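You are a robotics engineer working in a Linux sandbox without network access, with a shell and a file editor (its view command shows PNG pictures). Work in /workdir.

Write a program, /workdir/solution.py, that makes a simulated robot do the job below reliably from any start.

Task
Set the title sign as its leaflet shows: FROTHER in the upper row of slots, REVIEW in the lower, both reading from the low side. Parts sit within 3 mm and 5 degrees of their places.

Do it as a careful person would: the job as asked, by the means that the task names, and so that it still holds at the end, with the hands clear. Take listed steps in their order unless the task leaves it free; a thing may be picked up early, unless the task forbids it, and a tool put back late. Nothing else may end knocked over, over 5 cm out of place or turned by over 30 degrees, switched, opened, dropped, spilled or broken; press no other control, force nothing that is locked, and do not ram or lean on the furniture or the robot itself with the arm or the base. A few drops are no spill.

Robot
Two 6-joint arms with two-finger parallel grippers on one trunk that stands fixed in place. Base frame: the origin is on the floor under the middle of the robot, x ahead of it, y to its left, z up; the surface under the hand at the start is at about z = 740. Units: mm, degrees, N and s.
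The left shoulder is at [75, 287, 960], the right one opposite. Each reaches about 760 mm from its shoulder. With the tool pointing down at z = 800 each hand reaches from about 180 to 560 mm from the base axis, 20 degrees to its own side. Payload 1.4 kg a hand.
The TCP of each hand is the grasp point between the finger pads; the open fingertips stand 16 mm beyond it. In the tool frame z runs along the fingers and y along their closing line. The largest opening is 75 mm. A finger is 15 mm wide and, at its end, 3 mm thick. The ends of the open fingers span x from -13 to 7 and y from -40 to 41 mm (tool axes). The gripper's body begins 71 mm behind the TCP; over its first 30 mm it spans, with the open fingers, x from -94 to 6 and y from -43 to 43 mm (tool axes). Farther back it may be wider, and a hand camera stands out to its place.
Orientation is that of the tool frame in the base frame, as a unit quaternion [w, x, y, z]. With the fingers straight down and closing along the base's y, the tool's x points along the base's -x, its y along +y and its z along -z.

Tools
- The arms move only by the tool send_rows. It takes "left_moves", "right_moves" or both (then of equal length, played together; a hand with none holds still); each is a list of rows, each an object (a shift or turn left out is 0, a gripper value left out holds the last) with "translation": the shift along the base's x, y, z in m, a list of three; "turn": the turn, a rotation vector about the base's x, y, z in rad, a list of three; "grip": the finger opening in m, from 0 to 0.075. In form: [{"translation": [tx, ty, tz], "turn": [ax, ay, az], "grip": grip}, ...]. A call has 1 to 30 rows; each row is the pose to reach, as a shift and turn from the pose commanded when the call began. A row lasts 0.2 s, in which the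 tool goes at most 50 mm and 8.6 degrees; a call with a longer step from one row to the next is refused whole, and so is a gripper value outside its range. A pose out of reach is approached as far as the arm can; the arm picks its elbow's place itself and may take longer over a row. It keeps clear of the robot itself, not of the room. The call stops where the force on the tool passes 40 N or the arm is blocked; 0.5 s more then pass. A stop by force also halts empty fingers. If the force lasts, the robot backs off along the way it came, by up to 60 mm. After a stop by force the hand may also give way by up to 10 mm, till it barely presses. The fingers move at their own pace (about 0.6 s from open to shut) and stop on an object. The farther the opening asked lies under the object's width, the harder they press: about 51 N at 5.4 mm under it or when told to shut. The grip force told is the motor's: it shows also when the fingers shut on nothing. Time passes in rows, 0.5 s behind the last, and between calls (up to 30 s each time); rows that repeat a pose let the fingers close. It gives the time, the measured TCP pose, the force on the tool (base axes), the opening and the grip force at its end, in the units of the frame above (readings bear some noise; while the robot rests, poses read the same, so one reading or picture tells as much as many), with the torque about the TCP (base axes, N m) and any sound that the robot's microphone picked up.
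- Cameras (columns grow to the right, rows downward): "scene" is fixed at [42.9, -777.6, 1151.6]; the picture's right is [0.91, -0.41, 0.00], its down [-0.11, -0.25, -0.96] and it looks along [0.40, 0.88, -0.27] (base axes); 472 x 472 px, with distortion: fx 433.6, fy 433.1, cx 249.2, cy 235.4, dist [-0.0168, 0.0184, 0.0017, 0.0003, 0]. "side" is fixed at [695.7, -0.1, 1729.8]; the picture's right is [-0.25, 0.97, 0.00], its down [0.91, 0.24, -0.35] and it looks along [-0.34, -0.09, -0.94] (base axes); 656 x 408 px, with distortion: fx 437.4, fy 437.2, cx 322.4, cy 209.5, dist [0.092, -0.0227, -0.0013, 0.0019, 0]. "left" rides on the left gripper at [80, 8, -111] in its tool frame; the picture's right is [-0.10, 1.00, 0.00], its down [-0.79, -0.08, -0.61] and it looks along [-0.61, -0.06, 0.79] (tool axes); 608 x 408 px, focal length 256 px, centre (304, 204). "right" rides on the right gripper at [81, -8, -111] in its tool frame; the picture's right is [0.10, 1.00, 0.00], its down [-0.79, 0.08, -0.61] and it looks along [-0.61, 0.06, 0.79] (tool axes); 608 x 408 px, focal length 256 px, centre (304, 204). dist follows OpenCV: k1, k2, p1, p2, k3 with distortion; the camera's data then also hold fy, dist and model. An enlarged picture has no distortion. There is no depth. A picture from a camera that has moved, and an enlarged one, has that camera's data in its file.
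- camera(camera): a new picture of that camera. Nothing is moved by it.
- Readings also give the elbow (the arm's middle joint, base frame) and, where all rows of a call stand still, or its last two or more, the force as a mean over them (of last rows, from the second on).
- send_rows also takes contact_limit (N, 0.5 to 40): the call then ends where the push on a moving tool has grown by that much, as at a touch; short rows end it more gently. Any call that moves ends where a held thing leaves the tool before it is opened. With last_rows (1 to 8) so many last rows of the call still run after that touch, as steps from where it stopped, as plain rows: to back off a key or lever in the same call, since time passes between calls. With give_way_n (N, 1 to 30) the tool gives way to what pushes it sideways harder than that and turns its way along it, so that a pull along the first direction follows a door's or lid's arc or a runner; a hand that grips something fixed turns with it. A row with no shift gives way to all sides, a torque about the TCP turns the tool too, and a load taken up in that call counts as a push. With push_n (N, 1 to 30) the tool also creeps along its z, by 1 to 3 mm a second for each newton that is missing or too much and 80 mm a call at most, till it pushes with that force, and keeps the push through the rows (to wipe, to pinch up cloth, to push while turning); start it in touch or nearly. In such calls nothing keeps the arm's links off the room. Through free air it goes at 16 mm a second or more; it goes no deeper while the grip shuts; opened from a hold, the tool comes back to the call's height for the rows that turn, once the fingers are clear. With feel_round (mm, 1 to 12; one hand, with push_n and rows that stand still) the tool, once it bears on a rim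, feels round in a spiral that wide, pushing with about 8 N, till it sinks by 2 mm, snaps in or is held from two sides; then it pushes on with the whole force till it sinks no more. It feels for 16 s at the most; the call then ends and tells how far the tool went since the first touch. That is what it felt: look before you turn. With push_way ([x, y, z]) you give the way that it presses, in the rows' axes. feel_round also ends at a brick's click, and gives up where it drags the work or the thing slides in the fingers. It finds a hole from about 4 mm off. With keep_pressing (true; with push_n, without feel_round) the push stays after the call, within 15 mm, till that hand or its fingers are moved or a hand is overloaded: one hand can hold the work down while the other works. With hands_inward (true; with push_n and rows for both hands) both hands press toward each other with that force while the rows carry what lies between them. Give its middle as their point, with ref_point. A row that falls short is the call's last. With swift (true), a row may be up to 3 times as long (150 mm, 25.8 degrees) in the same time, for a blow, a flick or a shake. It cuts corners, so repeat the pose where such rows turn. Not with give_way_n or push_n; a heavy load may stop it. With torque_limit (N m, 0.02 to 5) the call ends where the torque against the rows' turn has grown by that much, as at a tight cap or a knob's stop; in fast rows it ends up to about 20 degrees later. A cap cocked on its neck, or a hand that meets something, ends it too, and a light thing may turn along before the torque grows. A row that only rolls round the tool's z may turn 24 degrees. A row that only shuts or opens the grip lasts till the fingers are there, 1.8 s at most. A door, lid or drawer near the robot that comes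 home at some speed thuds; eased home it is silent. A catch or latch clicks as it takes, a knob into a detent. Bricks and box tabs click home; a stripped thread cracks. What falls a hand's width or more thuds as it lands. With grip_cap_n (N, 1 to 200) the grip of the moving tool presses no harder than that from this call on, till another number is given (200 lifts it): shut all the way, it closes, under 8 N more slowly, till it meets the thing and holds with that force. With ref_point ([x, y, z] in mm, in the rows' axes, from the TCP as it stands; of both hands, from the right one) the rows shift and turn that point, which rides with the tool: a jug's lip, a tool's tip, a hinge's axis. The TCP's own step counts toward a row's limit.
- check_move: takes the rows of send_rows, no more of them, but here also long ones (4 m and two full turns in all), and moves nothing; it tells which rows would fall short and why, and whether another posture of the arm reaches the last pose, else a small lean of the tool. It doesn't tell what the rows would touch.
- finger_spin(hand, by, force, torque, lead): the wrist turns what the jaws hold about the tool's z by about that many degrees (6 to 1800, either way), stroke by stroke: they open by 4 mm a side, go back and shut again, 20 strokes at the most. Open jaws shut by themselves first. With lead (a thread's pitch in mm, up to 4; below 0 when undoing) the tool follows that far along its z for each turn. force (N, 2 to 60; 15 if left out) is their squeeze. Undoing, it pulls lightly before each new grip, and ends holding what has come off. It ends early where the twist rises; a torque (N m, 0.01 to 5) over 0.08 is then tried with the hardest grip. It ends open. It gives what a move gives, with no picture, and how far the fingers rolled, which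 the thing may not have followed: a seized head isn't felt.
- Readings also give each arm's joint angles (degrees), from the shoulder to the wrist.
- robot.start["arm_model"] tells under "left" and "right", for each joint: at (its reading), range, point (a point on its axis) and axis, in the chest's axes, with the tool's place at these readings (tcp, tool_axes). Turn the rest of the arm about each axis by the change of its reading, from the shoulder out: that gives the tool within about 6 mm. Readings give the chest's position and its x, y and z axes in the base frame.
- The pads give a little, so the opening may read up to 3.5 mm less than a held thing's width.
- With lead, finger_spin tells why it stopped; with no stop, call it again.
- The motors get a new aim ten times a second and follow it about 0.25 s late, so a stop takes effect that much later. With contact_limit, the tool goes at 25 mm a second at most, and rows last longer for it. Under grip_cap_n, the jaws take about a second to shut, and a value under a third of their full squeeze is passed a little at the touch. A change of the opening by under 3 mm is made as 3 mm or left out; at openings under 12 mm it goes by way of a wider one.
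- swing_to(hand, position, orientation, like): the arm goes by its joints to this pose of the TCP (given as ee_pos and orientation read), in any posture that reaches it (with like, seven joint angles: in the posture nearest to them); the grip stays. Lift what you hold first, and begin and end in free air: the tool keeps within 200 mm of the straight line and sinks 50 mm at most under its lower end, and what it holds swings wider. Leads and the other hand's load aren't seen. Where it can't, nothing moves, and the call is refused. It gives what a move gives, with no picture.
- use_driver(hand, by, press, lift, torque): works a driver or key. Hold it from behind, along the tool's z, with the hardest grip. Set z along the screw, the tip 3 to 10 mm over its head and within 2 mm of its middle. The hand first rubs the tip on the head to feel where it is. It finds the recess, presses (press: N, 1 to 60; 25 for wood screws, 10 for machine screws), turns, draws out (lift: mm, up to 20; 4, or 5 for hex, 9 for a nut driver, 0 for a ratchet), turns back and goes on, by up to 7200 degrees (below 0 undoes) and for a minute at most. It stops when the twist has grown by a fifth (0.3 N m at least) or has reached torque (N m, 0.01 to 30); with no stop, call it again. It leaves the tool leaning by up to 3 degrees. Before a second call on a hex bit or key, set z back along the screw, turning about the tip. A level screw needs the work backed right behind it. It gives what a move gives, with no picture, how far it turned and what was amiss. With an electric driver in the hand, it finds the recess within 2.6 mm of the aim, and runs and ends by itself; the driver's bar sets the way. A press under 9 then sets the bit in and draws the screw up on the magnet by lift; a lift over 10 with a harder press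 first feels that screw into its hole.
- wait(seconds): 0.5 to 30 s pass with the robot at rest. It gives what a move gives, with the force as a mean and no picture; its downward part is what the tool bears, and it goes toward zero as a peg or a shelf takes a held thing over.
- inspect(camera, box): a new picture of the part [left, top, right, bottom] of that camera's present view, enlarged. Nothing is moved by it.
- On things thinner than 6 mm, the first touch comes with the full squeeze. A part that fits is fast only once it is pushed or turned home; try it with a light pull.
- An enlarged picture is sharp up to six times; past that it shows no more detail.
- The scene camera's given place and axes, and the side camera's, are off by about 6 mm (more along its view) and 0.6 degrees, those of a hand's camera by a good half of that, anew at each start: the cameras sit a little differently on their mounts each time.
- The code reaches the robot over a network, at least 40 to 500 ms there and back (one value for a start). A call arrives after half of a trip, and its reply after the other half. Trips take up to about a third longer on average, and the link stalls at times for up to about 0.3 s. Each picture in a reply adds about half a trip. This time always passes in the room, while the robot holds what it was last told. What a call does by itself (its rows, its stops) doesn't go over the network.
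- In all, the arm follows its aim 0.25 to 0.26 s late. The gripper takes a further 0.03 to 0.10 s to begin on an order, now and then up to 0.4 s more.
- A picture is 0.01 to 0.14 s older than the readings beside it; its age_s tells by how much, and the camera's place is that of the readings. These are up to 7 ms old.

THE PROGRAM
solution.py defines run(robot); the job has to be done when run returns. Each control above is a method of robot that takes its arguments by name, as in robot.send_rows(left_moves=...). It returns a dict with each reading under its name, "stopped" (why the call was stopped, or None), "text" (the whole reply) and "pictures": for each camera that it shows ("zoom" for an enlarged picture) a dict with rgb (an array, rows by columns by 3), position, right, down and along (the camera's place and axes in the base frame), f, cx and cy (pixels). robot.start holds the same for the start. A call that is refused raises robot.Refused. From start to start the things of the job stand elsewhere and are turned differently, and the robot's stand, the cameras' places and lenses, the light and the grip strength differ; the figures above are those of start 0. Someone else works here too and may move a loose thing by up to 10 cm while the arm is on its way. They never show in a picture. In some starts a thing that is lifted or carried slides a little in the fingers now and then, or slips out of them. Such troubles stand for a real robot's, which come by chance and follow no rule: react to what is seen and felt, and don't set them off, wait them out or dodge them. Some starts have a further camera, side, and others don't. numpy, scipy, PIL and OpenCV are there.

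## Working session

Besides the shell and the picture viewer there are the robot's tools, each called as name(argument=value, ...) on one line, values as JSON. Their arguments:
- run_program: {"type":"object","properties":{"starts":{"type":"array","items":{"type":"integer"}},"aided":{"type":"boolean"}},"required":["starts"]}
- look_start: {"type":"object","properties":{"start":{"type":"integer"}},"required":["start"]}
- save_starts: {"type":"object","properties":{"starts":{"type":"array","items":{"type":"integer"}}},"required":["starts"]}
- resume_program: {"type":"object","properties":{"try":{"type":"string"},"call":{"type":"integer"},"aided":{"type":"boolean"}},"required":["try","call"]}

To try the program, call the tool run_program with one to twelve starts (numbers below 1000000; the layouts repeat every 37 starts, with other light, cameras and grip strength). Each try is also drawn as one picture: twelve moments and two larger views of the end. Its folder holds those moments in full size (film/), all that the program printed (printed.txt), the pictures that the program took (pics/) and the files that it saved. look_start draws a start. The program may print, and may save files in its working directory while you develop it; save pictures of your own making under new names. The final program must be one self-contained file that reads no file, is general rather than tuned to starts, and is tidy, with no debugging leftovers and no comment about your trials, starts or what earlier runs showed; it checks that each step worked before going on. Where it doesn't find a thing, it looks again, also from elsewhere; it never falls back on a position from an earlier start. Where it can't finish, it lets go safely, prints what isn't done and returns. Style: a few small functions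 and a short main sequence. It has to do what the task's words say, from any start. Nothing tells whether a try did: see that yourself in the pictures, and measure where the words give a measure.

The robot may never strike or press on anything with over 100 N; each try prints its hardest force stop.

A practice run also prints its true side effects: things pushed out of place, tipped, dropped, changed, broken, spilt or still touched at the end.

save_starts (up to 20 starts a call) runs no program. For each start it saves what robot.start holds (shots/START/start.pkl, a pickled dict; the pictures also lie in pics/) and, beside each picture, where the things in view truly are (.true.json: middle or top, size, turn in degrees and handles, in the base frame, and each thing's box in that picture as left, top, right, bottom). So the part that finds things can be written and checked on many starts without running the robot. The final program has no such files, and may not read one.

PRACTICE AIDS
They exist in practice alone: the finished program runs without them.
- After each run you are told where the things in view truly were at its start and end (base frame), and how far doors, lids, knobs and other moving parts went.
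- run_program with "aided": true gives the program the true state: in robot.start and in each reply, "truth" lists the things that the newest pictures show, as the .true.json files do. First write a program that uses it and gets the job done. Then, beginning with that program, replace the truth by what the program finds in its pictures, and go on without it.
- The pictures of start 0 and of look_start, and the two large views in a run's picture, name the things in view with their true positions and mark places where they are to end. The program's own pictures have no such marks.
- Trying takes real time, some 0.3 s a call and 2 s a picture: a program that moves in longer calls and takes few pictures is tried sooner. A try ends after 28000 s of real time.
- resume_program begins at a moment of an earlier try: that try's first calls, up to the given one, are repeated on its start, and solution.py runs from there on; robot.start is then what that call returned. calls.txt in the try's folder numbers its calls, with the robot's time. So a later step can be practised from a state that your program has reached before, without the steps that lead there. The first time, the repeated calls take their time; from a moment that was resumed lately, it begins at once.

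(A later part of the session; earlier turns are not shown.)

```bash
cd /workdir && sed -n 620,1150p solution.py
```

```text
def upright(pose):
    return standing(*pose[:2, 3], heading(pose))


def sign_at(pose, filled):
    """The base at that pose, and the letters of the filled places."""
    base = Thing("base", pose)
    return [base] + [Thing(wanted(place), slot(base, place)) for place in filled]


def find_base(views, filled, guesses, doubt=1):
    """The base in the views of one camera, which may be off `doubt` times as far as a fixed one."""
    spread = doubt * np.array([8, 8, 6, 0.5, 0.5, 3])
    return best(Fit(views, sign_at(pose, filled), spread, (16 * doubt, 8 * doubt, 4, 3))
                for pose in guesses + base_guesses(views)[:16])


class Stop:
    """The views that an arm took from one posture."""

    def __init__(self, joints, views):
        self.joints, self.views = joints, views

    def put(self, camera):
        for view in self.views:
            view.pose = camera


def calibrate(arm, stops, things, rough=False):
    """Fits the arm's errors so that its camera sees the things where they stand."""
    anchor, sightings = things[0].pose, []
    for stop in stops:
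        stop.put(arm.camera_at(stop.joints))
        if rough:
            fit = best(Fit(stop.views, moved(move, things), [20, 20, 20, 4, 4, 4])
                       for move in rough_moves(stop.views, things, 10)[:4])
        else:
            fit = Fit(stop.views, things, [5, 5, 5, 1, 1, 1], (10, 6, 4, 3))
        if fit.support > 0.45 and fit.count > 200:
            doubt = inv(fit.certainty + 1e-6 * np.eye(6)) + np.diag([1.5, 1.5, 1.5, 0.004, 0.004, 0.004]) ** 2
            sightings.append((stop.joints, inv(stop.views[0].pose) @ fit.pose, np.linalg.cholesky(inv(doubt)).T))
    if len(sightings) < 3:
        raise Trouble(f"the {arm.name} camera doesn't find the sign base")
    usual = np.array([1, 1.2, 1, 3, 3, 3, 20, 15, 4, 0.3, 0.3, 0.3])

    def misfit(scaled):
        return np.concatenate([weigh @ untwist(inv(anchor) @ arm.camera_at(joints, scaled * usual) @ seen)
                               for joints, seen, weigh in sightings] + [scaled])

    start = least_squares(misfit, arm.errors / usual, loss="soft_l1").x
    arm.errors = least_squares(misfit, start, loss="cauchy", f_scale=2).x * usual
    for stop in stops:
        stop.put(arm.camera_at(stop.joints))


def find_fingers(arm, view):
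    """Corrects the camera's place on the hand by where it sees the open fingers."""
    tool, view.hand = view.pose @ inv(arm.mount), []
    hands = [gripper(tool @ shift(x, y, z), arm.opening) for x in (-4, 4) for y in (-4, 0, 4) for z in (-6, 2)]
    fit = best(Fit([view], hand[:2], [3, 3, 4, 0.3, 0.3, 0.3], (20, 12, 7, 4, 3), hand) for hand in hands)
    if fit.support > 0.38:
        arm.mount = inv(fit.pose @ shift(y=-arm.opening / 2)) @ view.pose
    return fit.support > 0.38


# ---------------------------------------------------------------- room for the hand

def skin(corners, spacing):
    """Points all over the faces of a block given by eight corners in the order of box()."""
    cube = corners.reshape(2, 2, 2, 3)
    counts = [int(np.ceil(norm(np.diff(cube, axis=a), axis=-1).max() / spacing)) + 1 for a in range(3)]
    parts = np.stack(np.meshgrid(*[np.linspace(0, 1, n) for n in counts], indexing="ij"), -1).reshape(-1, 3)
    parts = parts[((parts == 0) | (parts == 1)).any(1)]
    return np.einsum("ni,nj,nk,ijkc->nc", *np.stack([1 - parts.T, parts.T], -1), cube)


FINGER_SKIN = np.vstack([skin(np.stack([piece[:8:2], piece[8::2]], 1), 5) for piece in SHAPES["left"].pieces])
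BODY_SKIN = np.vstack([skin(block, 11) for block in (
    box(-98, 16, -52, 52, -104, -68), box(-80, -8, -36, 36, -230, -104), box(-12, 80, -12, 12, -138, -116),
    apply(shift(88, 0, -121) @ turn(y=-37), box(-16, 16, -25, 25, -16, 16)))])
LETTER_SKIN = skin(box(-18, 18, -9, 9, 0, LETTER_HEIGHT), 9)
BASE_SKIN = skin(box(-156, 156, -45, 45, 20, 22), 9)
STAND_FRONT, STAND_HEIGHT = 175, 157  # the robot keeps its hands out of this block


def hand_skin(opening):
    finger = FINGER_SKIN + [0, min(opening, 75) / 2, 0]
    return np.vstack([finger, finger * [1, -1, 1], BODY_SKIN])


def height_map(things):
    heights = np.zeros(CELLS, np.uint8)
    blocks = [(thing.pose, block) for thing in things for block in outer_blocks(thing)]
    for corners in sorted((apply(*block) for block in blocks), key=lambda corners: corners[:, 2].max()):
        shadow = cv2.convexHull(np.round(corners[:, :2] - CORNER).astype(np.int32))
        cv2.fillConvexPoly(heights, shadow, int(corners[:, 2].max() - TABLE))
    return heights


def outer_blocks(thing):
    if thing.name == "base":
        return [box(-156, 156, -45, 5, 0, 22), box(-156, 156, 5, 45, 0, 82)]
    half = 11 if on_base(thing.pose) else thing.shape.corners[:, 0].max()  # the slots leave room for a finger
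    return [FOOT, box(-half, half, -6, 6, 0, LETTER_HEIGHT)]


def cells(points):
    x, y = np.moveaxis(np.clip(np.round(points[..., :2] - CORNER), 0, np.array(CELLS[::-1]) - 1).astype(int), -1, 0)
    return y, x


class Room:
    """Tells how much room points have when they come straight down to their places."""
    MARGINS = (0, 1, 2, 4, 7, 10)

    def __init__(self, heights):
        heights = np.where(heights > 0, heights, np.int16(-5))  # the fingertips may brush the table
        self.maps = [cv2.dilate(heights, cv2.getStructuringElement(cv2.MORPH_ELLIPSE, (2 * m + 1,) * 2))
                     for m in self.MARGINS]

    def around(self, poses, points):
        """The widest margin (mm) that the points keep at each pose; -1 where they collide."""
        placed = apply(poses, points)
        under = cells(placed)
        free = [(placed[..., 2] - TABLE - m > heights[under]).all(-1) for m, heights in zip(self.MARGINS, self.maps)]
        return np.array([-1, *self.MARGINS])[np.sum(free, 0)]


# ---------------------------------------------------------------- finding the letters

def tints(view):
    logs = np.log(cv2.GaussianBlur(view.rgb.astype(np.float32), (0, 0), 1.2) + 10)
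    return logs[..., ::2] - logs[..., 1:2]


def table_tint(views):
    """The commonest tint that one camera sees on the table before the robot."""
    spots = lattice(range(280, 600, 8), range(-220, 160, 8), [TABLE])
    seen = np.vstack([sample(tints(view), view.pixels(spots))[view.shows(spots, [])] for view in views])
    crowd = (norm(seen[::7, None] - seen[::23], axis=2) < 0.03).sum(1)
    return np.median(seen[norm(seen - seen[::7][crowd.argmax()], axis=1) < 0.06], axis=0)


def colours(view):
    """How much each pixel looks like brass, and like bare table."""
    red, blue = np.moveaxis(tints(view) - view.table, -1, 0)
    brass = np.exp(-((red + 0.4 * blue - 0.19) / 0.07) ** 4 - ((blue + 0.17) / 0.17) ** 4)
    glare, bare = 0.7 * (view.rgb[..., 0] > 250), np.exp(-((red ** 2 + blue ** 2) / 0.007) ** 2)
    return np.dstack([np.maximum(brass, glare), bare])


def unshaded(view, base, height, cell):
    """Where the view shows the map at that height, past the base."""
    shown = view.flatten(np.ones(view.rgb.shape[:2], np.float32), height, cell)
    eye = view.pose[:3, 3] - [0, 0, TABLE + height]
    for block in outer_blocks(base):
        if block[:, 2].max() > height:
            corners = apply(base.pose, block) - [0, 0, TABLE + height]
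            shadow = eye + (corners - eye) * eye[2] / (eye[2] - np.maximum(corners[:, 2:], 0))
            cv2.fillConvexPoly(shown, cv2.convexHull(((shadow[:, :2] - CORNER) / cell).astype(np.int32)), 0)
    return shown


def carve(views, base, heights, cell=2, masked=()):
    """For each height the share of the views in which a place of the map looks like brass, and like table."""
    votes = np.zeros((len(heights), CELLS[0] // cell, CELLS[1] // cell, 3), np.float32)
    for view in views:
        image = cv2.dilate(np.dstack([colours(view), np.ones(view.rgb.shape[:2])]).astype(np.float32), np.ones((3, 3)))
        for thing in masked:
            cv2.fillConvexPoly(image, cv2.convexHull(view.pixels(corners(thing)).astype(np.int32)), 0)
        for layer, height in zip(votes, heights):
            layer += view.flatten(image, height, cell) * unshaded(view, base, height, cell)[..., None]
    return votes[..., :2] / (votes[..., 2:] + 0.4), votes[..., 2]


# How far a letter may be off its guess:
ON_TABLE, IN_SLOT, IN_HAND = [5, 5, 0.3, 0.1, 0.1, 12], [1, 1, 3, 1, 1, 1], [3, 4, 3, 6, 4, 4]
SYMMETRIC, LOPSIDED = "HIOTVW", "EFLPR"
FARTHEST = 735  # beyond this x no hand reaches the table
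LYING = [shift(z=8) @ turn(x=angle) @ shift(z=-31) for angle in (93.7, -93.7)]  # on the back, on the face
SIDEWAYS = [shift(z=16.5) @ turn(y=angle) @ shift(z=-31) for angle in (92, -92)]


def merit(fit):
    return (fit.support - 0.25) * (fit.count + 10)


def showing(views, pose, things):
    return [view for view in views if view.shows(apply(pose, box(-9, 9, -9, 9, 25, 60)), things[:1]).any()]


def near(things, pose, reach=170):
    return [thing for thing in things if distance(thing.pose, pose) < reach + thing.shape.radius]


def readings(views, pose, others, spread):
    """For each letter, the better of its fits either way round at about that pose."""
    return {name: max((Fit(views, [Thing(name, pose @ turn(z=yaw))], spread, (6, 3), others)
                       for yaw in (0, 180)[:1 + (name in LOPSIDED)]), key=merit) for name in SYMMETRIC + LOPSIDED}


def brass_spots(views, base):
    shares, _ = carve(views, base, (22, 30, 38, 46, 54))
    brass = cv2.GaussianBlur((shares[..., 0] ** 3).mean(0), (0, 0), 3)
    green = carve(views, base, (0,))[0][0, ..., 1] > 0.4
    peaks = (brass == ndimage.maximum_filter(brass, 25)) & (brass > 0.06) & ndimage.maximum_filter(green, 31)
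    return [(CORNER + 2 * np.array([x, y]), brass[y, x]) for y, x in np.argwhere(peaks)]


def feet_on_table(views, base):
    feet = []
    for spot, brass in brass_spots(views, base):
        close = showing(views, standing(*spot, 0), [base])
        if close and base.shape.gap(apply(inv(base.pose), np.array([[*spot, TABLE + 5]])))[0] > 0:
            foot = max((Fit(close, [Thing("foot", standing(*spot, yaw))], ON_TABLE, (14, 8, 5, 3), [base])
                        for yaw in range(0, 180, 30)), key=merit)
            if foot.support > 0.25 or brass > 0.25:
                feet.append(Thing("foot", upright(foot.pose)))
    return feet


def in_slot(views, place, sign):
    """The letter of that place, fitted as sitting in its slot, as perched on it, or the wrong way round."""
    pose, name = slot(sign[0], place), wanted(place)
    close, others = showing(views, pose, []), [thing for thing in sign if distance(thing.pose, pose) > 9]
    faults = [shift(z=SLOT_DEPTH)] + ([turn(z=180)] if name in LOPSIDED else [])
    fits = [Fit(close, [Thing(name, pose @ fault)], IN_SLOT, (6, 3), others) for fault in [np.eye(4), *faults]]
    return max(fits, key=lambda fit: merit(fit) + 30 * (fit is fits[0]))


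def standing_letters(views, sign, filled):
    """The letters that are still in the places known to be filled, and all others that stand."""
    fits = {place: in_slot(views, place, sign) for place in PLACES}
    kept = {place: Thing(wanted(place), fits[place].pose) for place in filled if fits[place].support > 0.3}
    feet = [Thing("foot", fit.pose) for place, fit in fits.items() if place not in kept and fit.support > 0.3]
    return [*kept.values(), *name_letters(views, [sign[0], *kept.values()], feet_on_table(views, sign[0]) + feet, kept)]


def name_letters(views, sign, feet, filled):
    """Tells which letter stands on each foot; where it is close, the letters that the sign needs are preferred."""
    found = [readings(showing(views, foot.pose, sign), foot.pose,
                      [other for other in near(sign + feet, foot.pose) if other is not foot],
                      IN_SLOT if foot.pose[2, 3] > TABLE + 5 else ON_TABLE) for foot in feet]
    found = [fits for fits in found if max(fits.values(), key=merit).support > 0.45]
    names = [max(fits, key=lambda name: merit(fits[name])) for fits in found]
    needed = [wanted(place) for place in PLACES if place not in filled]
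    gains = np.array([[max(merit(fits[need]) - merit(fits[name]) + 20, 0) for need in needed]
                      for fits, name in zip(found, names)]).reshape(len(found), len(needed))
    for i, j in zip(*linear_sum_assignment(gains, maximize=True)):
        names[i] = needed[j] if gains[i, j] else names[i]
    return [Thing(name, fits[name].pose) for fits, name in zip(found, names)]


def stray_spots(views, base, known):
    """Places low over the table or the base where the views agree on brass that no known letter explains."""
    cell, heights = 3, np.arange(6, 130, 6)
    shares, seen = carve(views, base, heights, cell, known)
    ground = ndimage.maximum_filter(height_map([base]), 41)[::cell, ::cell]
    by_table = ndimage.maximum_filter(shares[0, ..., 1] > 0.4, 35)
    brass = (shares[..., 0] * seen / (seen + 0.7)) ** 3 * (heights[:, None, None] < ground + 50) * by_table
    density = ndimage.gaussian_filter(brass, (1, 3, 3))
    peaks = np.argwhere((density == ndimage.maximum_filter(density, (7, 13, 13))) & (density > 0.02))
    peaks = peaks[np.argsort(-density[tuple(peaks.T)])]
    spots = [np.r_[CORNER + [cell * x, cell * y], TABLE + heights[z]] for z, y, x in peaks]
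    return [spot for spot in spots if spot[0] < FARTHEST]


class Volume:
    """A cube about a spot, in cells of 2 mm: how far the views agree on brass there, and on an edge."""

    def __init__(self, views, spot, others):
        self.spot, self.corner, votes = spot, spot - 55, 0
        grid = self.corner + 2 * np.moveaxis(np.indices((56, 56, 56)), 0, -1)
        for view in views:
            contrast = norm(np.dstack(view.slopes) / 5000, axis=2)
            image = np.dstack([colours(view)[..., 0], contrast / (contrast + 0.08), np.ones_like(contrast)])
            shown = view.shows(grid[2::4, 2::4, 2::4].reshape(-1, 3), others).reshape(14, 14, 14, 1)
            votes += sample(image.astype(np.float32), view.pixels(grid)) * np.kron(shown, np.ones((4, 4, 4, 1)))
        brass, edges = np.moveaxis(votes[..., :2] / (votes[..., 2:] + 0.7), -1, 0)
        self.brass = np.where(grid[..., 2] > TABLE - 2, brass ** 2 - 0.25, -1)
        self.edges = edges - ndimage.gaussian_filter(edges, 3.5)

    def read(self, values, poses, points):
        cells = np.clip(np.round((apply(poses, points) - self.corner) / 2).astype(int), 0, 55)
        return values[cells[..., 0], cells[..., 1], cells[..., 2]].mean(-1)

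    def search(self, name, poses, freedom):
        """The four best poses of a letter, found by trying ever smaller changes of the best ones so far."""
        random, shape, centre = np.random.default_rng(0), SHAPES[name], np.array([0, 0, 38])
        grid = lattice(range(-14, 15, 4), (-3, 3), range(FOOT_HEIGHT + 2, LETTER_HEIGHT, 6))
        glyph, creases = grid[shape.gap(grid) < 0] - centre, shape.points[::2] - centre
        for keep, tries, size in ((600, 8, 6), (250, 20, 4), (100, 40, 2.5), (50, 60, 1.5), (40, 60, 0.8)):
            steps, tried = random.normal(0, size, (tries, len(poses), 6)) * freedom, np.tile(poses, (tries, 1, 1, 1))
            turns = Rotation.from_rotvec(steps[1:, :, 3:].reshape(-1, 3) / 30).as_matrix().reshape(tries - 1, -1, 3, 3)
            tried[1:, :, :3, :3] = turns @ poses[:, :3, :3]
            tried[1:, :, :3, 3] += steps[1:, :, :3]
            edges = ndimage.gaussian_filter(self.edges, size / 4) * (5 + 2.5 * size)
            scores = self.read(self.brass, tried, glyph) + self.read(edges, tried, creases)
            poses = tried[scores.argmax(0), np.arange(len(poses))][np.argsort(-scores.max(0))[:keep]]
        distinct = [pose for i, pose in enumerate(poses) if (abs(poses[:i] - pose)[:, :3, :3].max((1, 2)) > 0.35).all()]
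        return [pose @ shift(*-centre) for pose in distinct[:4]]

    def likely_poses(self, name):
        """In any attitude, lying flat on the table, and lying on a side."""
        random = np.random.default_rng(0)
        spots = self.spot + random.normal(0, 8, (2000, 3))
        anyhow = np.array([shift(*spot) for spot in spots])
        anyhow[:, :3, :3] = Rotation.random(len(spots), random).as_matrix()
        found = self.search(name, anyhow, 1)
        for pair in (LYING, SIDEWAYS):
            resting = [standing(*spot[:2], 7 * i) @ pair[i % 2] @ shift(z=38) for i, spot in enumerate(spots[:600])]
            found += self.search(name, np.array(resting), [1, 1, 0, 0, 0, 1])
        return found


def find_stray(views, base, known, names):
    """One of these letters in any attitude: fallen, leaning, or perched on the base."""
    for spot in stray_spots(views, base, known)[:12]:
        close, others = showing(views, shift(*spot - [0, 0, 30]), [base]), [base, *near(known, shift(*spot))]
        if close:
            volume = Volume(close, spot, others)
            fits = [(name, Fit(close, [Thing(name, pose)], [4, 4, 4, 8, 8, 8], (8, 5, 3), others))
                    for name in sorted(set(names)) for pose in volume.likely_poses(name)]
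            name, fit = max(fits, key=lambda pair: merit(pair[1]))
            letter = Thing(name, fit.pose)
            apart = all(norm(middle(letter) - middle(other)) > 17 for other in known)
            if fit.support > 0.52 and merit(fit) > 200 and apart:
                return letter
    return None


def add_strays(views, base, letters, names):
    """Adds to the letters that stand in order those of the named ones that don't. Tells whether all were found."""
    while missing := names - Counter(letter.name for letter in letters):
        stray = find_stray(views, base, letters, missing)
        if stray is None:
            return False
        letters.append(stray)
    return True


def align(views, things):
    """Shifts the views of one camera so that they show the things where they stand."""
    fit = Fit(views, things, [3, 3, 3, 0.5, 0.5, 0.5], (8, 5, 3))
    if fit.support > 0.35:
        for view in views:
            view.pose = inv(fit.move) @ view.pose


# ---------------------------------------------------------------- surveying the table

class Table:
    """What stands on the table: the base, the letters in their slots, the loose letters, and the rest."""

    def __init__(self, base, letters, bare, clutter):
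        self.base, self.bare, self.clutter, self.seated, self.loose = base, bare, clutter, {}, []
        for letter in letters:
            self.add(letter)

    def add(self, letter):
        for place in PLACES:
            if letter.name == wanted(place) and any(sits_at(letter.pose, goal) for goal in self.goals(place)):
                self.seated[place] = letter
                return
        self.loose.append(letter)

    def things(self, but=None):
        return [thing for thing in [self.base, *self.seated.values(), *self.loose] if thing is not but]

    def heights(self, but=None):
        heights = np.maximum(self.clutter, height_map(self.things(but)))
        heights[:, :STAND_FRONT - int(CORNER[0])] = STAND_HEIGHT
        return heights

    def goals(self, place):
        return [slot(self.base, place) @ turn(z=yaw) for yaw in (0, 180)[:1 + (wanted(place) in SYMMETRIC)]]

    def unfilled(self):
        return [place for place in PLACES if place not in self.seated]

    def movable(self):
        """The loose letters that belong in the sign; the spare ones have to stay where they are."""
        return [letter for letter in self.loose if letter.name in map(wanted, self.unfilled())]

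    def cleared(self, filled=()):
        """The table as it would be without the movable letters, and with more places filled."""
        letters = [thing for thing in self.things(self.base) if thing not in self.movable()]
        return Table(self.base, letters + [Thing(wanted(place), slot(self.base, place)) for place in filled],
                     self.bare, self.clutter)


def sits_at(pose, goal):
    off = untwist(inv(goal) @ pose)
    return norm(off[:2]) < 6 and off[2] < 5 and norm(off[3:]) < np.radians(6)


def map_table(views, things):
    """Where the table is bare or under known things, and heights that stand for all that isn't known."""
    shares, seen = (cv2.resize(layers[0], CELLS[::-1]) for layers in carve(views, things[0], (0,), masked=things[1:]))
    known = ndimage.maximum_filter(height_map(things) > 0, 25)
    green = cv2.morphologyEx(np.uint8(shares[..., 1] > 0.15), cv2.MORPH_OPEN, np.ones((9, 9)))
    inside = cv2.fillConvexPoly(np.zeros_like(green), cv2.convexHull(cv2.findNonZero(green)), 1)
    unknown = cv2.morphologyEx(np.uint8((green == 0) & ~known & (seen > 0.5)), cv2.MORPH_OPEN, np.ones((13, 13)))
    heights = np.select([ndimage.minimum_filter(inside, 21) > 0, ndimage.maximum_filter(inside, 121) > 0], [80, 14], 40)
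    return (inside > 0) & (known | (green > 0)), unknown * heights.astype(np.uint8)


def scene_views(robot, size=160):
    picture = robot.start["pictures"]["scene"]
    pixels = View(picture, camera_pose(picture)).pixels(box(200, 750, -430, 280, TABLE, TABLE + 80))
    limits = picture["rgb"].shape[1::-1]
    xs, ys = (np.linspace(min(low, limit - size), max(high - size, 0), int(np.ceil((high - low) / size))).astype(int)
              for low, high, limit in zip(*np.clip([pixels.min(0), pixels.max(0)], 0, limits), limits))
    pictures = [robot.inspect(camera="scene", box=[int(n) for n in (x, y, x + size, y + size)])["pictures"]["zoom"]
                for y in ys for x in xs]
    return [View(picture, camera_pose(picture)) for picture in pictures]


def viewpoint(arm, target, azimuth, elevation, reach):
    """Joints with which the camera sees the target, as nearly from there as the arm can."""
    changes = itertools.product(range(-40, 41, 10), range(-15, 16, 5), range(-150, 151, 30))
    for turned, raised, farther in sorted(changes, key=lambda change: norm(np.divide(change, [1, 0.6, 5]))):
        pose = (pointing(target, azimuth + turned, 73 - elevation - raised) @ turn(y=-17) @ shift(z=-reach - farther)
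                @ turn(y=17) @ shift(-80, 0, 111))
        joints = arm.solve(pose)
        if slack(joints) > 6 and pose[2, 3] > 930 and joints[2] < 125 and abs(joints[0]) < 75:
            return joints
    return None


def tour(arm, x, y):
    """Looks at the table about that spot from several sides."""
    stops = []
    for ahead, azimuth, elevation, reach in [(x - 70, 0, 48, 400), (320, 15, 62, 380), (330, 65, 48, 400),
                                             (x - 110, 45, 42, 400), (x - 100, 90, 48, 400), (x + 70, 85, 45, 430),
                                             (x + 40, 30, 50, 380)]:
        joints = viewpoint(arm, [ahead, y, TABLE + 30], -azimuth * arm.side, elevation, reach)
        if joints is not None:
            arm.drive([joints], grip=0 if arm.knows_fingers else 75)
            if not arm.knows_fingers:
                arm.knows_fingers = find_fingers(arm, arm.look(area=[182, 150, 426, 313]))
                arm.grip(0)
            stops.append(Stop(arm.joints, [arm.look(area=[left, 0, left + 304, 204]) for left in (0, 304)]))
    arm.park()
    return stops


def first_sight(robot, arms, before):
    """The sign, and the scene camera's views of it. If they don't show it, the hands' cameras look for it."""
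    filled = before.seated if before else []
    guesses = [shift(x, y) @ before.base.pose for x in (-15, 0, 15) for y in (-25, 0, 25)] if before else []
    scene = scene_views(robot)
    fit = find_base(scene, filled, guesses)
    if fit.support < 0.4:
        scene = []
        fit = best(find_base(stop.views, filled, [], 3) for arm in arms for stop in tour(arm, 480, 0))
    if fit.support < 0.4:
        raise Trouble("the sign base is not to be seen")
    for view in scene:
        view.pose = upright(fit.pose) @ inv(fit.pose) @ view.pose
    return sign_at(upright(fit.pose), filled), scene


def bring_together(scene, tours, sign):
    """Calibrates the arms on the sign (the base and its letters), and gives all views, placed so that they agree."""
    cameras = [scene] + [[view for stop in stops for view in stop.views] for stops in tours.values()]
    for views in filter(None, cameras):
        tint = table_tint(views)
        for view in views:
            view.table = tint
    for arm, stops in tours.items():
        calibrate(arm, stops, sign, rough=True)
        calibrate(arm, stops, sign)
    marks = sign + feet_on_table(sum(cameras, []), sign[0])
    for arm, stops in tours.items():
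        calibrate(arm, stops, marks)
    for views in filter(None, [scene] + [stop.views for stops in tours.values() for stop in stops]):
        align(views, marks)
    return sum(cameras, [])


def survey(robot, arms, before, spares):
    """Finds the base and the letters; while some are missing, it looks farther to the sides."""
    for arm in arms:
        arm.park()
    sign, scene = first_sight(robot, arms, before)
    base = sign[0]
    tours, names = {arm: [] for arm in arms}, Counter([*map(wanted, PLACES), *[spare.name for spare in spares]])
    for aside in (0, -170, 170):
        for arm in arms:
            tours[arm] += tour(arm, *base.pose[:2, 3] + [0, aside])
        views = bring_together(scene, tours, sign)
        letters = standing_letters(views, sign, before.seated if before else [])
        if add_strays(views, base, letters, names):
            break
    return Table(base, letters, *map_table(views, [base, *letters]))


# ---------------------------------------------------------------- planning

GRIP_HEIGHTS = dict(L=20, O=45, R=49, P=49, H=54, V=59, W=59)  # where a letter is widest; the top bar for the others
THICKNESS = 12
AMPLE, APPROACH, RELEASE = 24, 14, 6  # how much wider than the letter the fingers open
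TIGHTNESS = {10: 0, 7: 0.05, 4: 0.3, 2: 0.8, 1: 2, 0: 4}  # what it costs to pass things by so many mm


class Grasp:
    """`hold` is the tool's pose in the letter's frame."""

    def __init__(self, arm, hold, width, cost):
        self.arm, self.hold, self.width, self.cost = arm, hold, width, cost


class Stance:
    """A pose at which a letter is gripped or let go, and by how much the fingers open there."""

    def __init__(self, pose, cost=0.0, play=APPROACH, askew=False):
        self.pose, self.cost, self.play, self.askew = pose, cost, play, askew


def grasps(arms, name):
    """Grasps of a standing letter: across its width and across its faces, at all tilts, and some higher up."""
    width, height = widest(name)
    swings = 0.7 * (name in "VW")  # held by their tips
    kinds, options = [(90, width, height, swings), (0, THICKNESS, min(height, 50), 0)], []
    ways = [(tilt, 0) for tilt in range(-18, 64, 3)] + [(tilt, 13) for tilt in range(18, 70, 3)]
    for arm, (azimuth, across, height, cost), side, (tilt, rise) in itertools.product(arms, kinds, (0, 180), ways):
        hold = pointing([0, 0, height + rise * np.sin(np.radians(tilt))], azimuth + side, tilt) @ shift(3, 0, -6)
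        if apply(hold, BODY_SKIN)[:, 2].min() > 0:
            options.append(Grasp(arm, hold, across, cost + 0.6 * (rise > 0)))
    return options
```

```bash
cd /workdir && sed -n '1150,$p' solution.py
```

```text
    return options


def pinches(arms, name):
    """Grasps of a fallen letter with the fingertips: across its width, its faces, its foot and its length."""
    width, height = widest(name)
    spans = [(shift(z=height) @ turn(z=90), width, 135, 0), (shift(z=height), THICKNESS, 135, 0.2),
             (shift(z=8) @ turn(z=90), 35, 180, 0.3),
             (shift(-12 * (name in "HLVW"), 0, 31) @ turn(x=90), LETTER_HEIGHT, 180, 0.6)]
    return [Grasp(arm, span @ pointing([0, 0, 0], azimuth, tilt) @ shift(z=-13.5), across, cost)
            for arm in arms for span, across, most, cost in spans
            for azimuth in (0, 180) for tilt in range(-most, most, 6)]


def widest(name):
    """A letter's width, and the height at which it is gripped."""
    return 2 * SHAPES[name].corners[8:, 0].max(), GRIP_HEIGHTS.get(name, 56)


def starts(letter):
    """The letter as it is, with more or less play, and turned by as much as closing fingers set straight."""
    ways = [Stance(letter.pose, 0, AMPLE), Stance(letter.pose, 0.1), Stance(letter.pose, 2, RELEASE)]
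    if stands(letter.pose):
        ways += [Stance(letter.pose @ turn(z=yaw), abs(yaw) / 12, APPROACH + abs(yaw) / 2, True)
                 for yaw in (-35, -24, -12, 12, 24, 35)]
    else:
        ways += [Stance(shift(z=rise) @ letter.pose, rise / 2) for rise in (2, 4)]
    return ways


def slot_stances(table, place):
    return [Stance(goal, 0, RELEASE) for goal in table.goals(place)]


def attitude(letter):
    """The letter as it is turned, resting on the origin."""
    return shift(*-middle(letter)[:2], -corners(letter)[:, 2].min()) @ letter.pose


def free_stances(table, letter, attitudes=None):
    """Stances on bare table, upright or in these attitudes; cheaper where there is more room and near the letter."""
    least_gap, overhangs = 48 if attitudes else 34, ndimage.maximum_filter(table.clutter > 40, 61)
    gaps = ndimage.distance_transform_edt(table.bare & (table.heights(but=letter) == 0) & ~overhangs)
    spots = [(x, y, gaps[int(y - CORNER[1]), int(x - CORNER[0])])
             for x in range(240, 580, 25) for y in range(-350, 301, 25)]
    return [Stance(standing(x, y, yaw) @ pose,
                   max(least_gap + 21 - gap, 0) / 30 + distance(standing(x, y, 0), letter.pose) / 1000)
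            for x, y, gap in spots if gap > least_gap for yaw in range(0, 360, 30) for pose in attitudes or [np.eye(4)]]


def strain(arm, tools):
    """What tool poses cost for being near the arm's limits, much tilted, lopsided, or like ones that failed."""
    ease = np.minimum(arm.slack(tools), arm.slack(shift(z=25) @ tools))
    tilt = np.degrees(np.arccos(-tools[:, 2, 2].clip(-1, 1)))
    costs = 1 + 2 * np.exp(-np.maximum(ease, 0) / 7) + np.interp(tilt, [0, 20, 48, 66, 180], [0.2, 0, 0.3, 2.7, 4])
    costs += np.where(abs(tools[:, 2, 1]) < 0.75, 2 * abs(tools[:, 2, 1]), np.inf)
    for pose in arm.shunned:
        close = norm((tools - pose)[:, :3, 3], axis=1) < 25
        costs += close * np.interp(tools[:, :3, 2] @ pose[:3, 2], [0.94, 1], [0, 2.5])
    return np.where(ease > 1, costs, np.inf)


def efforts(options, stances):
    """The cost of each grasp at each stance, as far as the arms are concerned."""
    poses = np.reshape([stance.pose for stance in stances], (-1, 4, 4))
    costs, askew = np.array([stance.cost for stance in stances]), np.array([stance.askew for stance in stances], bool)
    return np.transpose([strain(grasp.arm, poses @ grasp.hold) + grasp.cost
                         + np.where(askew & (grasp.width > THICKNESS), np.inf, costs) for grasp in options])


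def with_room(room, options, stance, costs):
    """Adds to the grasps' costs at a stance what their lack of room costs."""
    return [cost + TIGHTNESS.get(room.around(stance.pose @ grasp.hold, hand_skin(grasp.width + stance.play)), np.inf)
            if np.isfinite(cost) else cost for grasp, cost in zip(options, costs)]


def least_cost(arms, room, letter, stances):
    options = (grasps if stands(letter.pose) else pinches)(arms, letter.name)
    return min(min(with_room(room, options, *pair)) for pair in zip(stances, efforts(options, stances)))


def route(arms, table, letter, goals):
    """The cheapest way to one of the goals: its cost, and stances and grasps by turns (None if there is no way)."""
    room, firsts = Room(table.heights(but=letter)), starts(letter)
    if stands(letter.pose):
        options, stances = grasps(arms, letter.name), firsts + goals + free_stances(table, letter)
    else:
        attitudes = LYING + ([attitude(letter)] if abs(letter.pose[2, 1]) < 0.3 else [])
        options, stances = pinches(arms, letter.name), firsts + goals + free_stances(table, letter, attitudes)
    costs, nodes, checked = efforts(options, stances), stances + options, set()
    while goals:
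        rows, columns = np.nonzero(np.isfinite(costs))
        graph = csr_array((costs[rows, columns], (rows, columns + len(stances))), (len(nodes),) * 2)
        totals, before, _ = dijkstra(graph, False, len(firsts) + np.arange(len(goals)), True, min_only=True)
        chain = [totals[:len(firsts)].argmin()]
        while before[chain[-1]] >= 0:
            chain.append(before[chain[-1]])
        if len(chain) == 1:
            break
        if checked.issuperset(chain[::2]):
            return totals[chain[0]], [nodes[i] for i in chain]
        for row in {*range(len(firsts)), *chain[::2]} - checked:
            checked.add(row)
            costs[row] = with_room(room, options, stances[row], costs[row])
    return np.inf, None


def best_route(arms, table, letters, goals):
    """The letter that is brought to one of the goals most cheaply, and its way."""
    routes = [(*route(arms, table, letter, goals), letter) for letter in letters]
    _, way, letter = min(routes, key=lambda found: found[0], default=(0, None, None))
    return letter, way


# ---------------------------------------------------------------- looking closely

def seek(view, things, others, spread):
    """The best fit of things that move together, in a close view."""
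    centre = middle(things[0])
    moves = [shift(*apply(move, centre[None])[0] - centre) for move in rough_moves([view], things, 5.5)[:6]]
    return best(Fit([view], moved(move, things), spread, (12, 7, 4, 3),
                    [other for other in others if other not in things]) for move in [np.eye(4), *moves])


def in_sight(view, letter, others):
    points = apply(letter.pose, letter.shape.points)
    return view.shows(points, [other for other in others if other is not letter]).mean() > 0.45


def locate(arm, view, things, others, spread):
    """Corrects the arm's pose by where the view shows things. The larger the correction, the better it has to fit."""
    fit, rest = seek(view, things, others, spread), [other for other in others if other not in things]
    if fit.support < 0.55:
        fit = best([fit] + [Fit([view], moved(shift(*way), things), spread, (12, 7, 4, 3), rest)
                            for way in lattice(*[(-10, 0, 10)] * 3)])
    change = things[0].pose @ inv(fit.pose)
    if fit.support < np.interp(distance(change @ arm.pose, arm.pose), [6, 14], [0.35, 0.5]):
        raise Trouble(f"the {things[0].name} is not where it was")
    arm.drift, view.pose = change @ arm.drift, change @ view.pose


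def locate_base(arm, view, table, spot, others=()):
    marks = [table.base, *near(table.seated.values(), spot, 70)]
    locate(arm, view, marks, [*table.things(), *others], [4, 4, 4, 1, 1, 1])


def held_letter(arm):
    return Thing(arm.held, arm.pose @ inv(arm.hold))


def check_hold(arm, others, view=None):
    """Sees how the letter lies in the hand, and tells whether it could be seen."""
    view = view or arm.look(corners(held_letter(arm)))
    if not in_sight(view, held_letter(arm), others):
        return False
    pose = held_letter(arm).pose
    fit = seek(view, [Thing(arm.held, pose)], others, IN_HAND)
    if fit.support < 0.52:
        swung = [arm.pose @ shift(z=10) @ turn(y=angle) @ shift(z=-10) @ inv(arm.hold) for angle in range(-75, 76, 15)]
        turned = [pose @ turn(z=180)] if arm.held in LOPSIDED else []
        other = best(seek(view, [Thing(arm.held, guess)], others, IN_HAND) for guess in swung + turned)
        fit = other if other.support > fit.support + 0.06 else fit
    if fit.support > 0.35 and fit.count > 50:
        arm.hold = inv(fit.pose) @ arm.pose
    return fit.support > 0.35


# ---------------------------------------------------------------- picking and placing

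CLEARANCE = 22  # kept around a carried letter and the hand


def over(tool):
    """The pose from which the fingers come down on either side of a thing."""
    up = np.array([0, 0, 1]) - tool[2, 1] * tool[:3, 1]
    return shift(*32 * up / norm(up)) @ tool


def lower(arm, tool):
    """Comes down to a pose in free air, and checks the height."""
    arm.glide(tool, sway=NOD, by=arm.above(over(tool), 0))
    for _ in range(3):
        high = arm.pose[2, 3] - tool[2, 3]
        if abs(high) < 3:
            break
        arm.glide(shift(z=-np.clip(high / 2, -4, 4)) @ tool, sway=NOD)


def pick(table, letter, stance, grasp):
    arm, tool = grasp.arm, stance.pose @ grasp.hold
    arm.travel(over(tool), 18, grip=min(grasp.width + stance.play, 75))
    view, around = arm.look(apply(letter.pose, box(-35, 35, -35, 35, -5, 70))), near(table.things(), letter.pose)
    marks = [letter] if in_sight(view, letter, around) else near(around, letter.pose, 70)
    locate(arm, view, marks, around, [5, 5, 4, 1, 1, 4 if len(marks) == 1 and stands(letter.pose) else 1])
    lower(arm, tool)
    arm.hold = inv(stance.pose if stance.askew else letter.pose) @ arm.pose
    arm.grip(0)
    if not -6 < arm.opening - grasp.width < 7:
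        arm.grip(grasp.width + stance.play)
        raise Trouble(f"the {letter.name} was not caught")
    arm.held = letter.name
    table.loose.remove(letter)
    arm.glide(arm.above(arm.pose, 32))
    check_hold(arm, table.things())


def convey(table, arm, tool, height):
    """Carries the held letter to `height` over a tool pose, no higher on the way than it has to be."""
    arm.target, arm.drift = tool, np.eye(4)
    start = arm.pose_at(arm.aim)
    high = np.array(arm.spaced(arm.column(tool, 0)[:1], arm.column(start, 0)[0], 20))
    poses = np.array([start, *map(arm.pose_at, high), arm.above(tool, height)])
    placed = apply(poses, np.vstack([hand_skin(arm.opening), apply(inv(arm.hold), LETTER_SKIN)]))
    placed = np.hstack([placed, poses[:, None, :3, 3] - [0, 0, LETTER_HEIGHT]])  # the letter may swing down
    ground = ndimage.maximum_filter(table.heights(), 2 * CLEARANCE + 1)[cells(placed)]
    rises = (TABLE + ground + CLEARANCE - placed[..., 2]).max(1)
    levels = ndimage.maximum_filter1d(poses[:, 2, 3] + rises, 3).clip(max=TRAVEL)
    low = arm.solve(np.array([shift(z=level - pose[2, 3]) @ pose for pose, level in zip(poses, levels)])[1:-1])
    across = np.where(slack(low)[:, None] > 0, low, high)
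    arm.drive(settled([*arm.column(start, 0, levels[0])[::-1], *across, *arm.column(tool, height, levels[-1])], SWAY))


def let_go(arm, play):
    arm.grip(arm.opening + 2 + play)
    arm.held = None
    arm.lift()


def has_room(arm, room, tools, play, margin=1):
    return np.all(arm.slack(tools) > -4) and np.all(room.around(tools, hand_skin(arm.opening + play)) >= margin)


def need_room(table, arm, pose, play):
    if not has_room(arm, Room(table.heights()), pose @ arm.hold, play, 0):
        raise Trouble(f"the {arm.held} has shifted in the hand")


def put_down(table, arm, pose):
    need_room(table, arm, pose, APPROACH)
    convey(table, arm, pose @ arm.hold, 30)
    check_hold(arm, table.things())
    need_room(table, arm, pose, 0)
    arm.glide(shift(z=-9) @ pose @ arm.hold, step=5)
    if held_letter(arm).pose[2, 3] > pose[2, 3] + 12:
        raise Trouble(f"the {arm.held} doesn't get down to the table")
    letter = Thing(arm.held, shift(*(held_letter(arm).pose - pose)[:2, 3]) @ pose)
    let_go(arm, APPROACH)
    table.add(letter)
    return letter


def slot_offset(table, arm, goal):
    """Looks at the held letter and the base. Gives the letter's offset from the goal, and whether it showed itself."""
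    view = arm.look(np.vstack([corners(held_letter(arm)), apply(goal, box(-55, 55, -30, 30, 0, SLOT_DEPTH))]))
    locate_base(arm, view, table, goal, [held_letter(arm)])
    shown = check_hold(arm, table.things(), view)
    return (inv(goal) @ held_letter(arm).pose)[:3, 3], shown


def leant(goal, lean, slide, height):
    """A letter's pose over its slot, leant (degrees along x and y) so that one corner of its foot is the lowest."""
    corner = np.array([17.5, 9, 0]) * np.sign(lean + [0])
    return goal @ shift(*corner + [*slide, height]) @ turn(-lean[1], lean[0]) @ shift(*-corner)


def choose_lean(table, arm, goal):
    """Toward the free end of the row, and toward the robot or away from it as far as there is room."""
    room, along, toward = Room(table.heights()), np.sign(goal[:3, 0] @ table.base.pose[:3, 0]), -np.sign(goal[0, 1])
    for sideways, across in itertools.product((6, -6, 0), (12, -12, 8, -8, 5, -5, 0)):
        lean = [sideways * along, across * toward]
        poses = np.array([leant(goal, lean, [0, 0], 7), leant(goal, lean, -4 * np.sign(lean), 15)])
        if has_room(arm, room, poses @ arm.hold, 0, 2):
            break
    return lean


def ease_in(arm, goal, lean):
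    """Dips a corner of the foot into the slot, slides it into the slot's corner, and sets the letter upright.

    Small sways and taps keep the arm's joints from sticking.
    """
    rows, reach = np.arange(28), np.clip(np.divide(lean, [6, 10]), -1, 1)
    parts = np.interp(rows, [15, 21], [1, 0])
    slides = np.interp(rows, [7, 15, 21, 26], [-5, 5, 4, 0])
    heights = np.interp(rows, [0, 7, 15, 21, 25], [18, 4, 1, -3, -6])
    fades = np.interp(rows, [-1, 2, 23, 27], [0, 1, 1, 0])
    side = np.cross([0, 0, 1], goal[:3, 3] - arm.shoulder)
    sways = 3 * np.sin(rows * np.pi / 2)[:, None] * side / norm(side) + (-1) ** rows[:, None] * np.array([0, 0, 4])
    poses = [shift(*fade * sway) @ leant(goal, [part * angle for angle in lean], slide * reach, height)
             for part, slide, height, sway, fade in zip(parts, slides, heights, sways, fades)]
    arm.glide(leant(goal, lean, -5 * reach, 24) @ arm.hold, sway=SWAY)
    arm.drive(list(arm.solve(np.array(poses) @ arm.hold)))


def insert(table, arm, goal):
    hover, bias, shown = SLOT_DEPTH + 22, np.zeros(2), False
    for _ in range(7):
        need_room(table, arm, goal, 0)
        if shown:
            arm.glide(arm.above(goal @ arm.hold, hover), sway=SWAY)
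        else:
            convey(table, arm, goal @ arm.hold, hover)
        slot_offset(table, arm, goal)
        need_room(table, arm, goal, 0)
        ease_in(arm, goal @ shift(*bias), choose_lean(table, arm, goal))
        offset, shown = slot_offset(table, arm, goal)
        if offset[2] < (SLOT_DEPTH - 2 if norm(offset[:2]) < 1.8 else 7) and norm(offset[:2]) < 9:
            table.add(Thing(arm.held, goal))
            return let_go(arm, RELEASE)
        bias = np.clip(bias - 1.3 * np.sign(offset[:2]) * (abs(offset[:2]) > 2), -4, 4)
        if not shown:
            arm.lift()
            check_hold(arm, table.things())
    raise Trouble(f"the {arm.held} doesn't go into its slot")


def carry(arms, table, letters, goals):
    """Brings one of the letters to one of the goals, by way of the table where it has to be gripped anew."""
    for _ in range(6):
        letter, way = best_route(arms, table, letters, goals)
        if way is None:
            break
        start, grasp, end = way[:3]
        arms[grasp.arm is arms[0]].park()
        pick(table, letter, start, grasp)
        if on_base(end.pose):
            insert(table, grasp.arm, end.pose)
        else:
            letters = [put_down(table, grasp.arm, end.pose)]
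        if end in goals:
            return True
    return False


def clear_lane(arms, table, points, but=None):
    """Moves the letters that stand in the way of these points elsewhere."""
    lane = KDTree(points[points[:, 2] < TABLE + LETTER_HEIGHT + 6, :2])
    for letter in table.movable():
        if letter is not but and lane.query(letter.pose[:2, 3])[0] < 30:
            goals = [stance for stance in free_stances(table, letter) if lane.query(stance.pose[:2, 3])[0] > 38]
            if not carry(arms, table, [letter], goals):
                raise Trouble(f"the {letter.name} can't be moved out of the way")


def bring(arms, table, letters, goals):
    """Like carry, but moves other letters aside if they block every way."""
    if carry(arms, table, letters, goals):
        return True
    letters = [letter for letter in letters if letter in table.loose]
    letter, way = best_route(arms, table.cleared(), letters, goals)
    if way is None:
        return False
    hands = [apply(stance.pose @ grasp.hold, hand_skin(grasp.width + stance.play))
             for stance, grasp in (way[:2], way[:-3:-1])]
    clear_lane(arms, table, np.vstack(hands), but=letter)
    room = Room(table.heights(but=letter))
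    goals = [goal for goal in goals if on_base(goal.pose) or room.around(goal.pose, LETTER_SKIN + [0, 0, 20]) > 7]
    return carry(arms, table, [letter], goals)


# ---------------------------------------------------------------- moving the base

def slots_cost(arms, table, places):
    """What the best grasp costs at the hardest of these slots when its turn comes."""
    stages = [(place, table.cleared(PLACES[:PLACES.index(place)])) for place in places]
    return max((least_cost(arms, Room(stage.heights()), Thing(wanted(place), np.eye(4)), slot_stances(stage, place))
                for place, stage in stages), default=0)


def pulled(table, pull):
    """The table as it would be with the base pulled toward the robot, and without the movable letters."""
    base, *seated = moved(shift(-pull), [table.base, *table.seated.values()])
    return Table(base, seated + table.cleared().loose, table.bare, table.clutter)


def pull_to_free(arms, table):
    """How far the base has to come toward the robot for a letter behind it to be picked up."""
    behind = [letter for letter in table.movable() if middle(letter)[0] > table.base.pose[0, 3]]
    for pull, letter in itertools.product(range(40, int(table.base.pose[0, 3]) - 350, 20), behind):
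        if least_cost(arms, Room(pulled(table, pull - 20).heights()), letter, starts(letter)) < 5:
            return pull
    return 0


def pull_needed(arms, table, places):
    """How far the base has to come toward the robot for these slots to be well in reach, if it can be moved."""
    if slots_cost(arms, table, places) < 4 or any(clamp(arm, table, -40) is None for arm in arms):
        return 0
    pulls = [0, *range(40, int(table.base.pose[0, 3]) - 440, 20)]
    return min(pulls, key=lambda pull: slots_cost(arms, pulled(table, pull), places) + pull / 70)


def clamp(arm, table, travel):
    """The best pose in which the open fingers straddle this arm's end of the base's high step, if there is one."""
    base, cleared = table.base.pose, table.cleared()
    end, shifts = np.sign(base[1, 0]) * arm.side, [shift(x) for x in np.linspace(0, travel, 6)]
    ways = lattice((130, 142), (54, 64, 74), range(-42, 43, 6), range(14, 60, 4))
    tools = np.array([base @ pointing([end * along, ROWS[0][1], height], 90 * (1 + end) + askew, tilt)
                      for along, height, askew, tilt in ways])
    room, rest = Room(cleared.heights()), Room(np.maximum(table.clutter, height_map(cleared.loose)))
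    hand = hand_skin(75)
    margins = np.min([room.around(tools, hand)] + [rest.around(move @ tools, hand) for move in shifts], axis=0)
    costs = np.max([strain(arm, move @ tools) for move in shifts], axis=0) + [TIGHTNESS.get(m, np.inf) for m in margins]
    costs += ways[:, 1] / 60 + (ways[:, 2] / 18) ** 2
    if np.isinf(costs.min()) or min(rest.around(move @ base, BASE_SKIN) for move in shifts[1:]) < 2:
        return None
    return tools[costs.argmin()]


def together(arms, goals, step):
    """Moves both hands in step, straight to their goals."""
    poses = [arm.pose_at(arm.aim) for arm in arms]
    count = int(max(map(distance, poses, goals)) / step) + 1
    play({arm: list(arm.solve(np.array(blend(pose, goal, count) + [goal])))
          for arm, pose, goal in zip(arms, poses, goals)})


def haul(arms, travel):
    """Shuts both grips, lifts the base just off the table (dragged, it would tip), and sets it down farther along x."""
    play({arm: [arm.aim] * 2 for arm in arms}, grip=0)
    if not all(34 < arm.opening < 58 for arm in arms):
        raise Trouble("the base was not caught")
    low, rises = [arm.pose for arm in arms], np.full(2, 12.0)
    for _ in range(5):
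        short = np.array([8 + (pose - arm.pose)[2, 3] for pose, arm in zip(low, arms)])
        if short.max() < 2:
            break
        rises += short.clip(0)
        together(arms, [shift(z=rise) @ pose for pose, rise in zip(low, rises)], 3)
    together(arms, [shift(travel, 0, rise) @ pose for pose, rise in zip(low, rises)], 6)
    together(arms, [shift(travel, 0, -4) @ pose for pose in low], 3)


def move_base(arms, table, travel):
    """Carries the base along x with both hands; of a long way only half, as the hands have to grip anew."""
    travel = travel if abs(travel) < 150 else travel / 2
    tools = [clamp(arm, table, travel) for arm in arms]
    if any(tool is None for tool in tools):
        raise Trouble("the hands can't move the base")
    swept = np.vstack([apply(table.base.pose, BASE_SKIN), *[apply(tool, hand_skin(75))[::3] for tool in tools]])
    clear_lane(arms, table, np.vstack([swept + [x, 0, 0] for x in np.linspace(0, travel, 20)]))
    for arm in arms:
        arm.park()
    for arm, tool in zip(arms, tools):
        arm.travel(tool, 75, grip=75)
        locate_base(arm, arm.look(apply(shift(*tool[:3, 3]), box(-60, 60, -70, 70, -60, 30))), table, tool)
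        lower(arm, tool)
    try:
        haul(arms, travel)
    finally:
        play({arm: [arm.aim] * 2 for arm in arms}, grip=75)
    for thing in [table.base, *table.seated.values()]:
        thing.pose = shift(travel) @ thing.pose
    for arm in arms:
        arm.lift()


# ---------------------------------------------------------------- the job

ROUNDS = 16  # surveys at the most


def resting_place(table, arm):
    """Where the held letter can be put down: standing if that is possible, else lying, else as it hangs."""
    letter, room = held_letter(arm), Room(table.heights())
    for attitudes in (None, LYING, [attitude(letter)]):
        stances = free_stances(table, letter, attitudes)
        costs = efforts([Grasp(arm, arm.hold, arm.opening, 0)], stances)[:, 0]
        for i in np.argsort(costs)[:np.isfinite(costs).sum()]:
            if has_room(arm, room, stances[i].pose @ arm.hold, APPROACH, 4):
                return stances[i].pose
    raise Trouble(f"there is no room to put the {arm.held} down")


def free_hand(arm, table):
    """After trouble: lifts the hand, and puts down what it still holds."""
    if arm.upset:
        arm.regain()
    if arm.held and arm.opening > 5:
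        check_hold(arm, table.things())
        put_down(table, arm, resting_place(table, arm))
    arm.held = None


def astray(table, spares):
    """The spare letters that have been knocked over or spun on the spot, each with its first pose."""
    return [(letter, spare.pose) for spare in spares for letter in table.loose if letter.name == spare.name
            and norm(untwist(inv(spare.pose) @ letter.pose)[3:]) > np.radians(22)
            and (not stands(letter.pose) or distance(letter.pose, spare.pose) < 35)]


def tidy(arms, table, spares):
    """Stands up letters that lie or perch somewhere, the topmost first, and puts spare ones back."""
    for letter in sorted(table.movable(), key=lambda letter: -middle(letter)[2]):
        if letter in table.loose and (not stands(letter.pose) or letter.pose[2, 3] > TABLE + 3):
            bring(arms, table, [letter], free_stances(table, letter))
    for letter, pose in astray(table, spares):
        clear_lane(arms, table, apply(pose, LETTER_SKIN))
        bring(arms, table, [letter], [Stance(shift(x, y) @ pose @ turn(z=yaw), norm([x, y, yaw]) / 20)
                                      for x in (-15, 0, 15) for y in (-15, 0, 15) for yaw in (-10, 0, 10)])


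def fetch_hindmost(arms, table):
    """Brings to the front the letters that a full sign would put out of reach."""
    full = Room(table.cleared(PLACES).heights())
    for letter in sorted(table.movable(), key=lambda letter: letter.pose[0, 3]):
        behind = letter in table.loose and letter.pose[0, 3] > table.base.pose[0, 3]
        if behind and least_cost(arms, full, letter, starts(letter)) > 3:
            front = [stance for stance in free_stances(table, letter) if stance.pose[0, 3] < table.base.pose[0, 3] - 90]
            bring(arms, table, [letter], front)


def fill_rows(arms, table):
    """Fills the slots in the leaflet's order. Gives how far the base has to be pulled before it can go on."""
    for row in range(len(ROWS)):
        places = [place for place in table.unfilled() if place[0] == row]
        if pull := pull_needed(arms, table, places):
            return pull
        for place in places:
            letters = [letter for letter in table.loose if letter.name == wanted(place) and stands(letter.pose)]
            if not bring(arms, table, letters, slot_stances(table, place)) and (pull := pull_to_free(arms, table)):
                return pull
    return 0


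def finish(arms, table, spares):
    """Leaves the hands empty and clear, and prints what isn't done."""
    for arm in arms:
        try:
            free_hand(arm, table)
            arm.park()
        except (Trouble, arm.robot.Refused) as trouble:
            print(f"Not done: the {arm.name} hand isn't clear, as {trouble}.")
    unfilled = table.unfilled() if table else PLACES
    missing = [f"{wanted(place)} ({ROWS[place[0]][0]}, slot {place[1] + 1})" for place in unfilled]
    print("Not done: " + ", ".join(missing) if missing else "The sign is set.")
    for letter, _ in astray(table, spares):
        print(f"Not done: the spare {letter.name} is not back as it stood.")


def run(robot):
    """Surveys and works by turns, till a survey shows nothing more that can be done."""
    arms = [Arm(robot, name) for name in ("left", "right")]
    table, spares, home, patience = None, [], None, 2
    for _ in range(ROUNDS):
        try:
            for arm in arms:
                free_hand(arm, table)
            table = survey(robot, arms, table, spares)
            spares, loose, x = spares or table.cleared().loose, list(table.loose), table.base.pose[0, 3]
            tidy(arms, table, spares)
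            fetch_hindmost(arms, table)
            if pull := fill_rows(arms, table):
                home = home or x
                move_base(arms, table, -pull)
            elif table.loose != loose:
                continue
            elif table.unfilled() and patience:
                patience -= 1
            elif home and abs(home - x) > 25:
                move_base(arms, table, home - x)
            else:
                break
        except (Trouble, robot.Refused) as trouble:
            print(f"Looking again, as {trouble}.")
            for arm in arms:
                arm.shun()
    finish(arms, table, spares)
```

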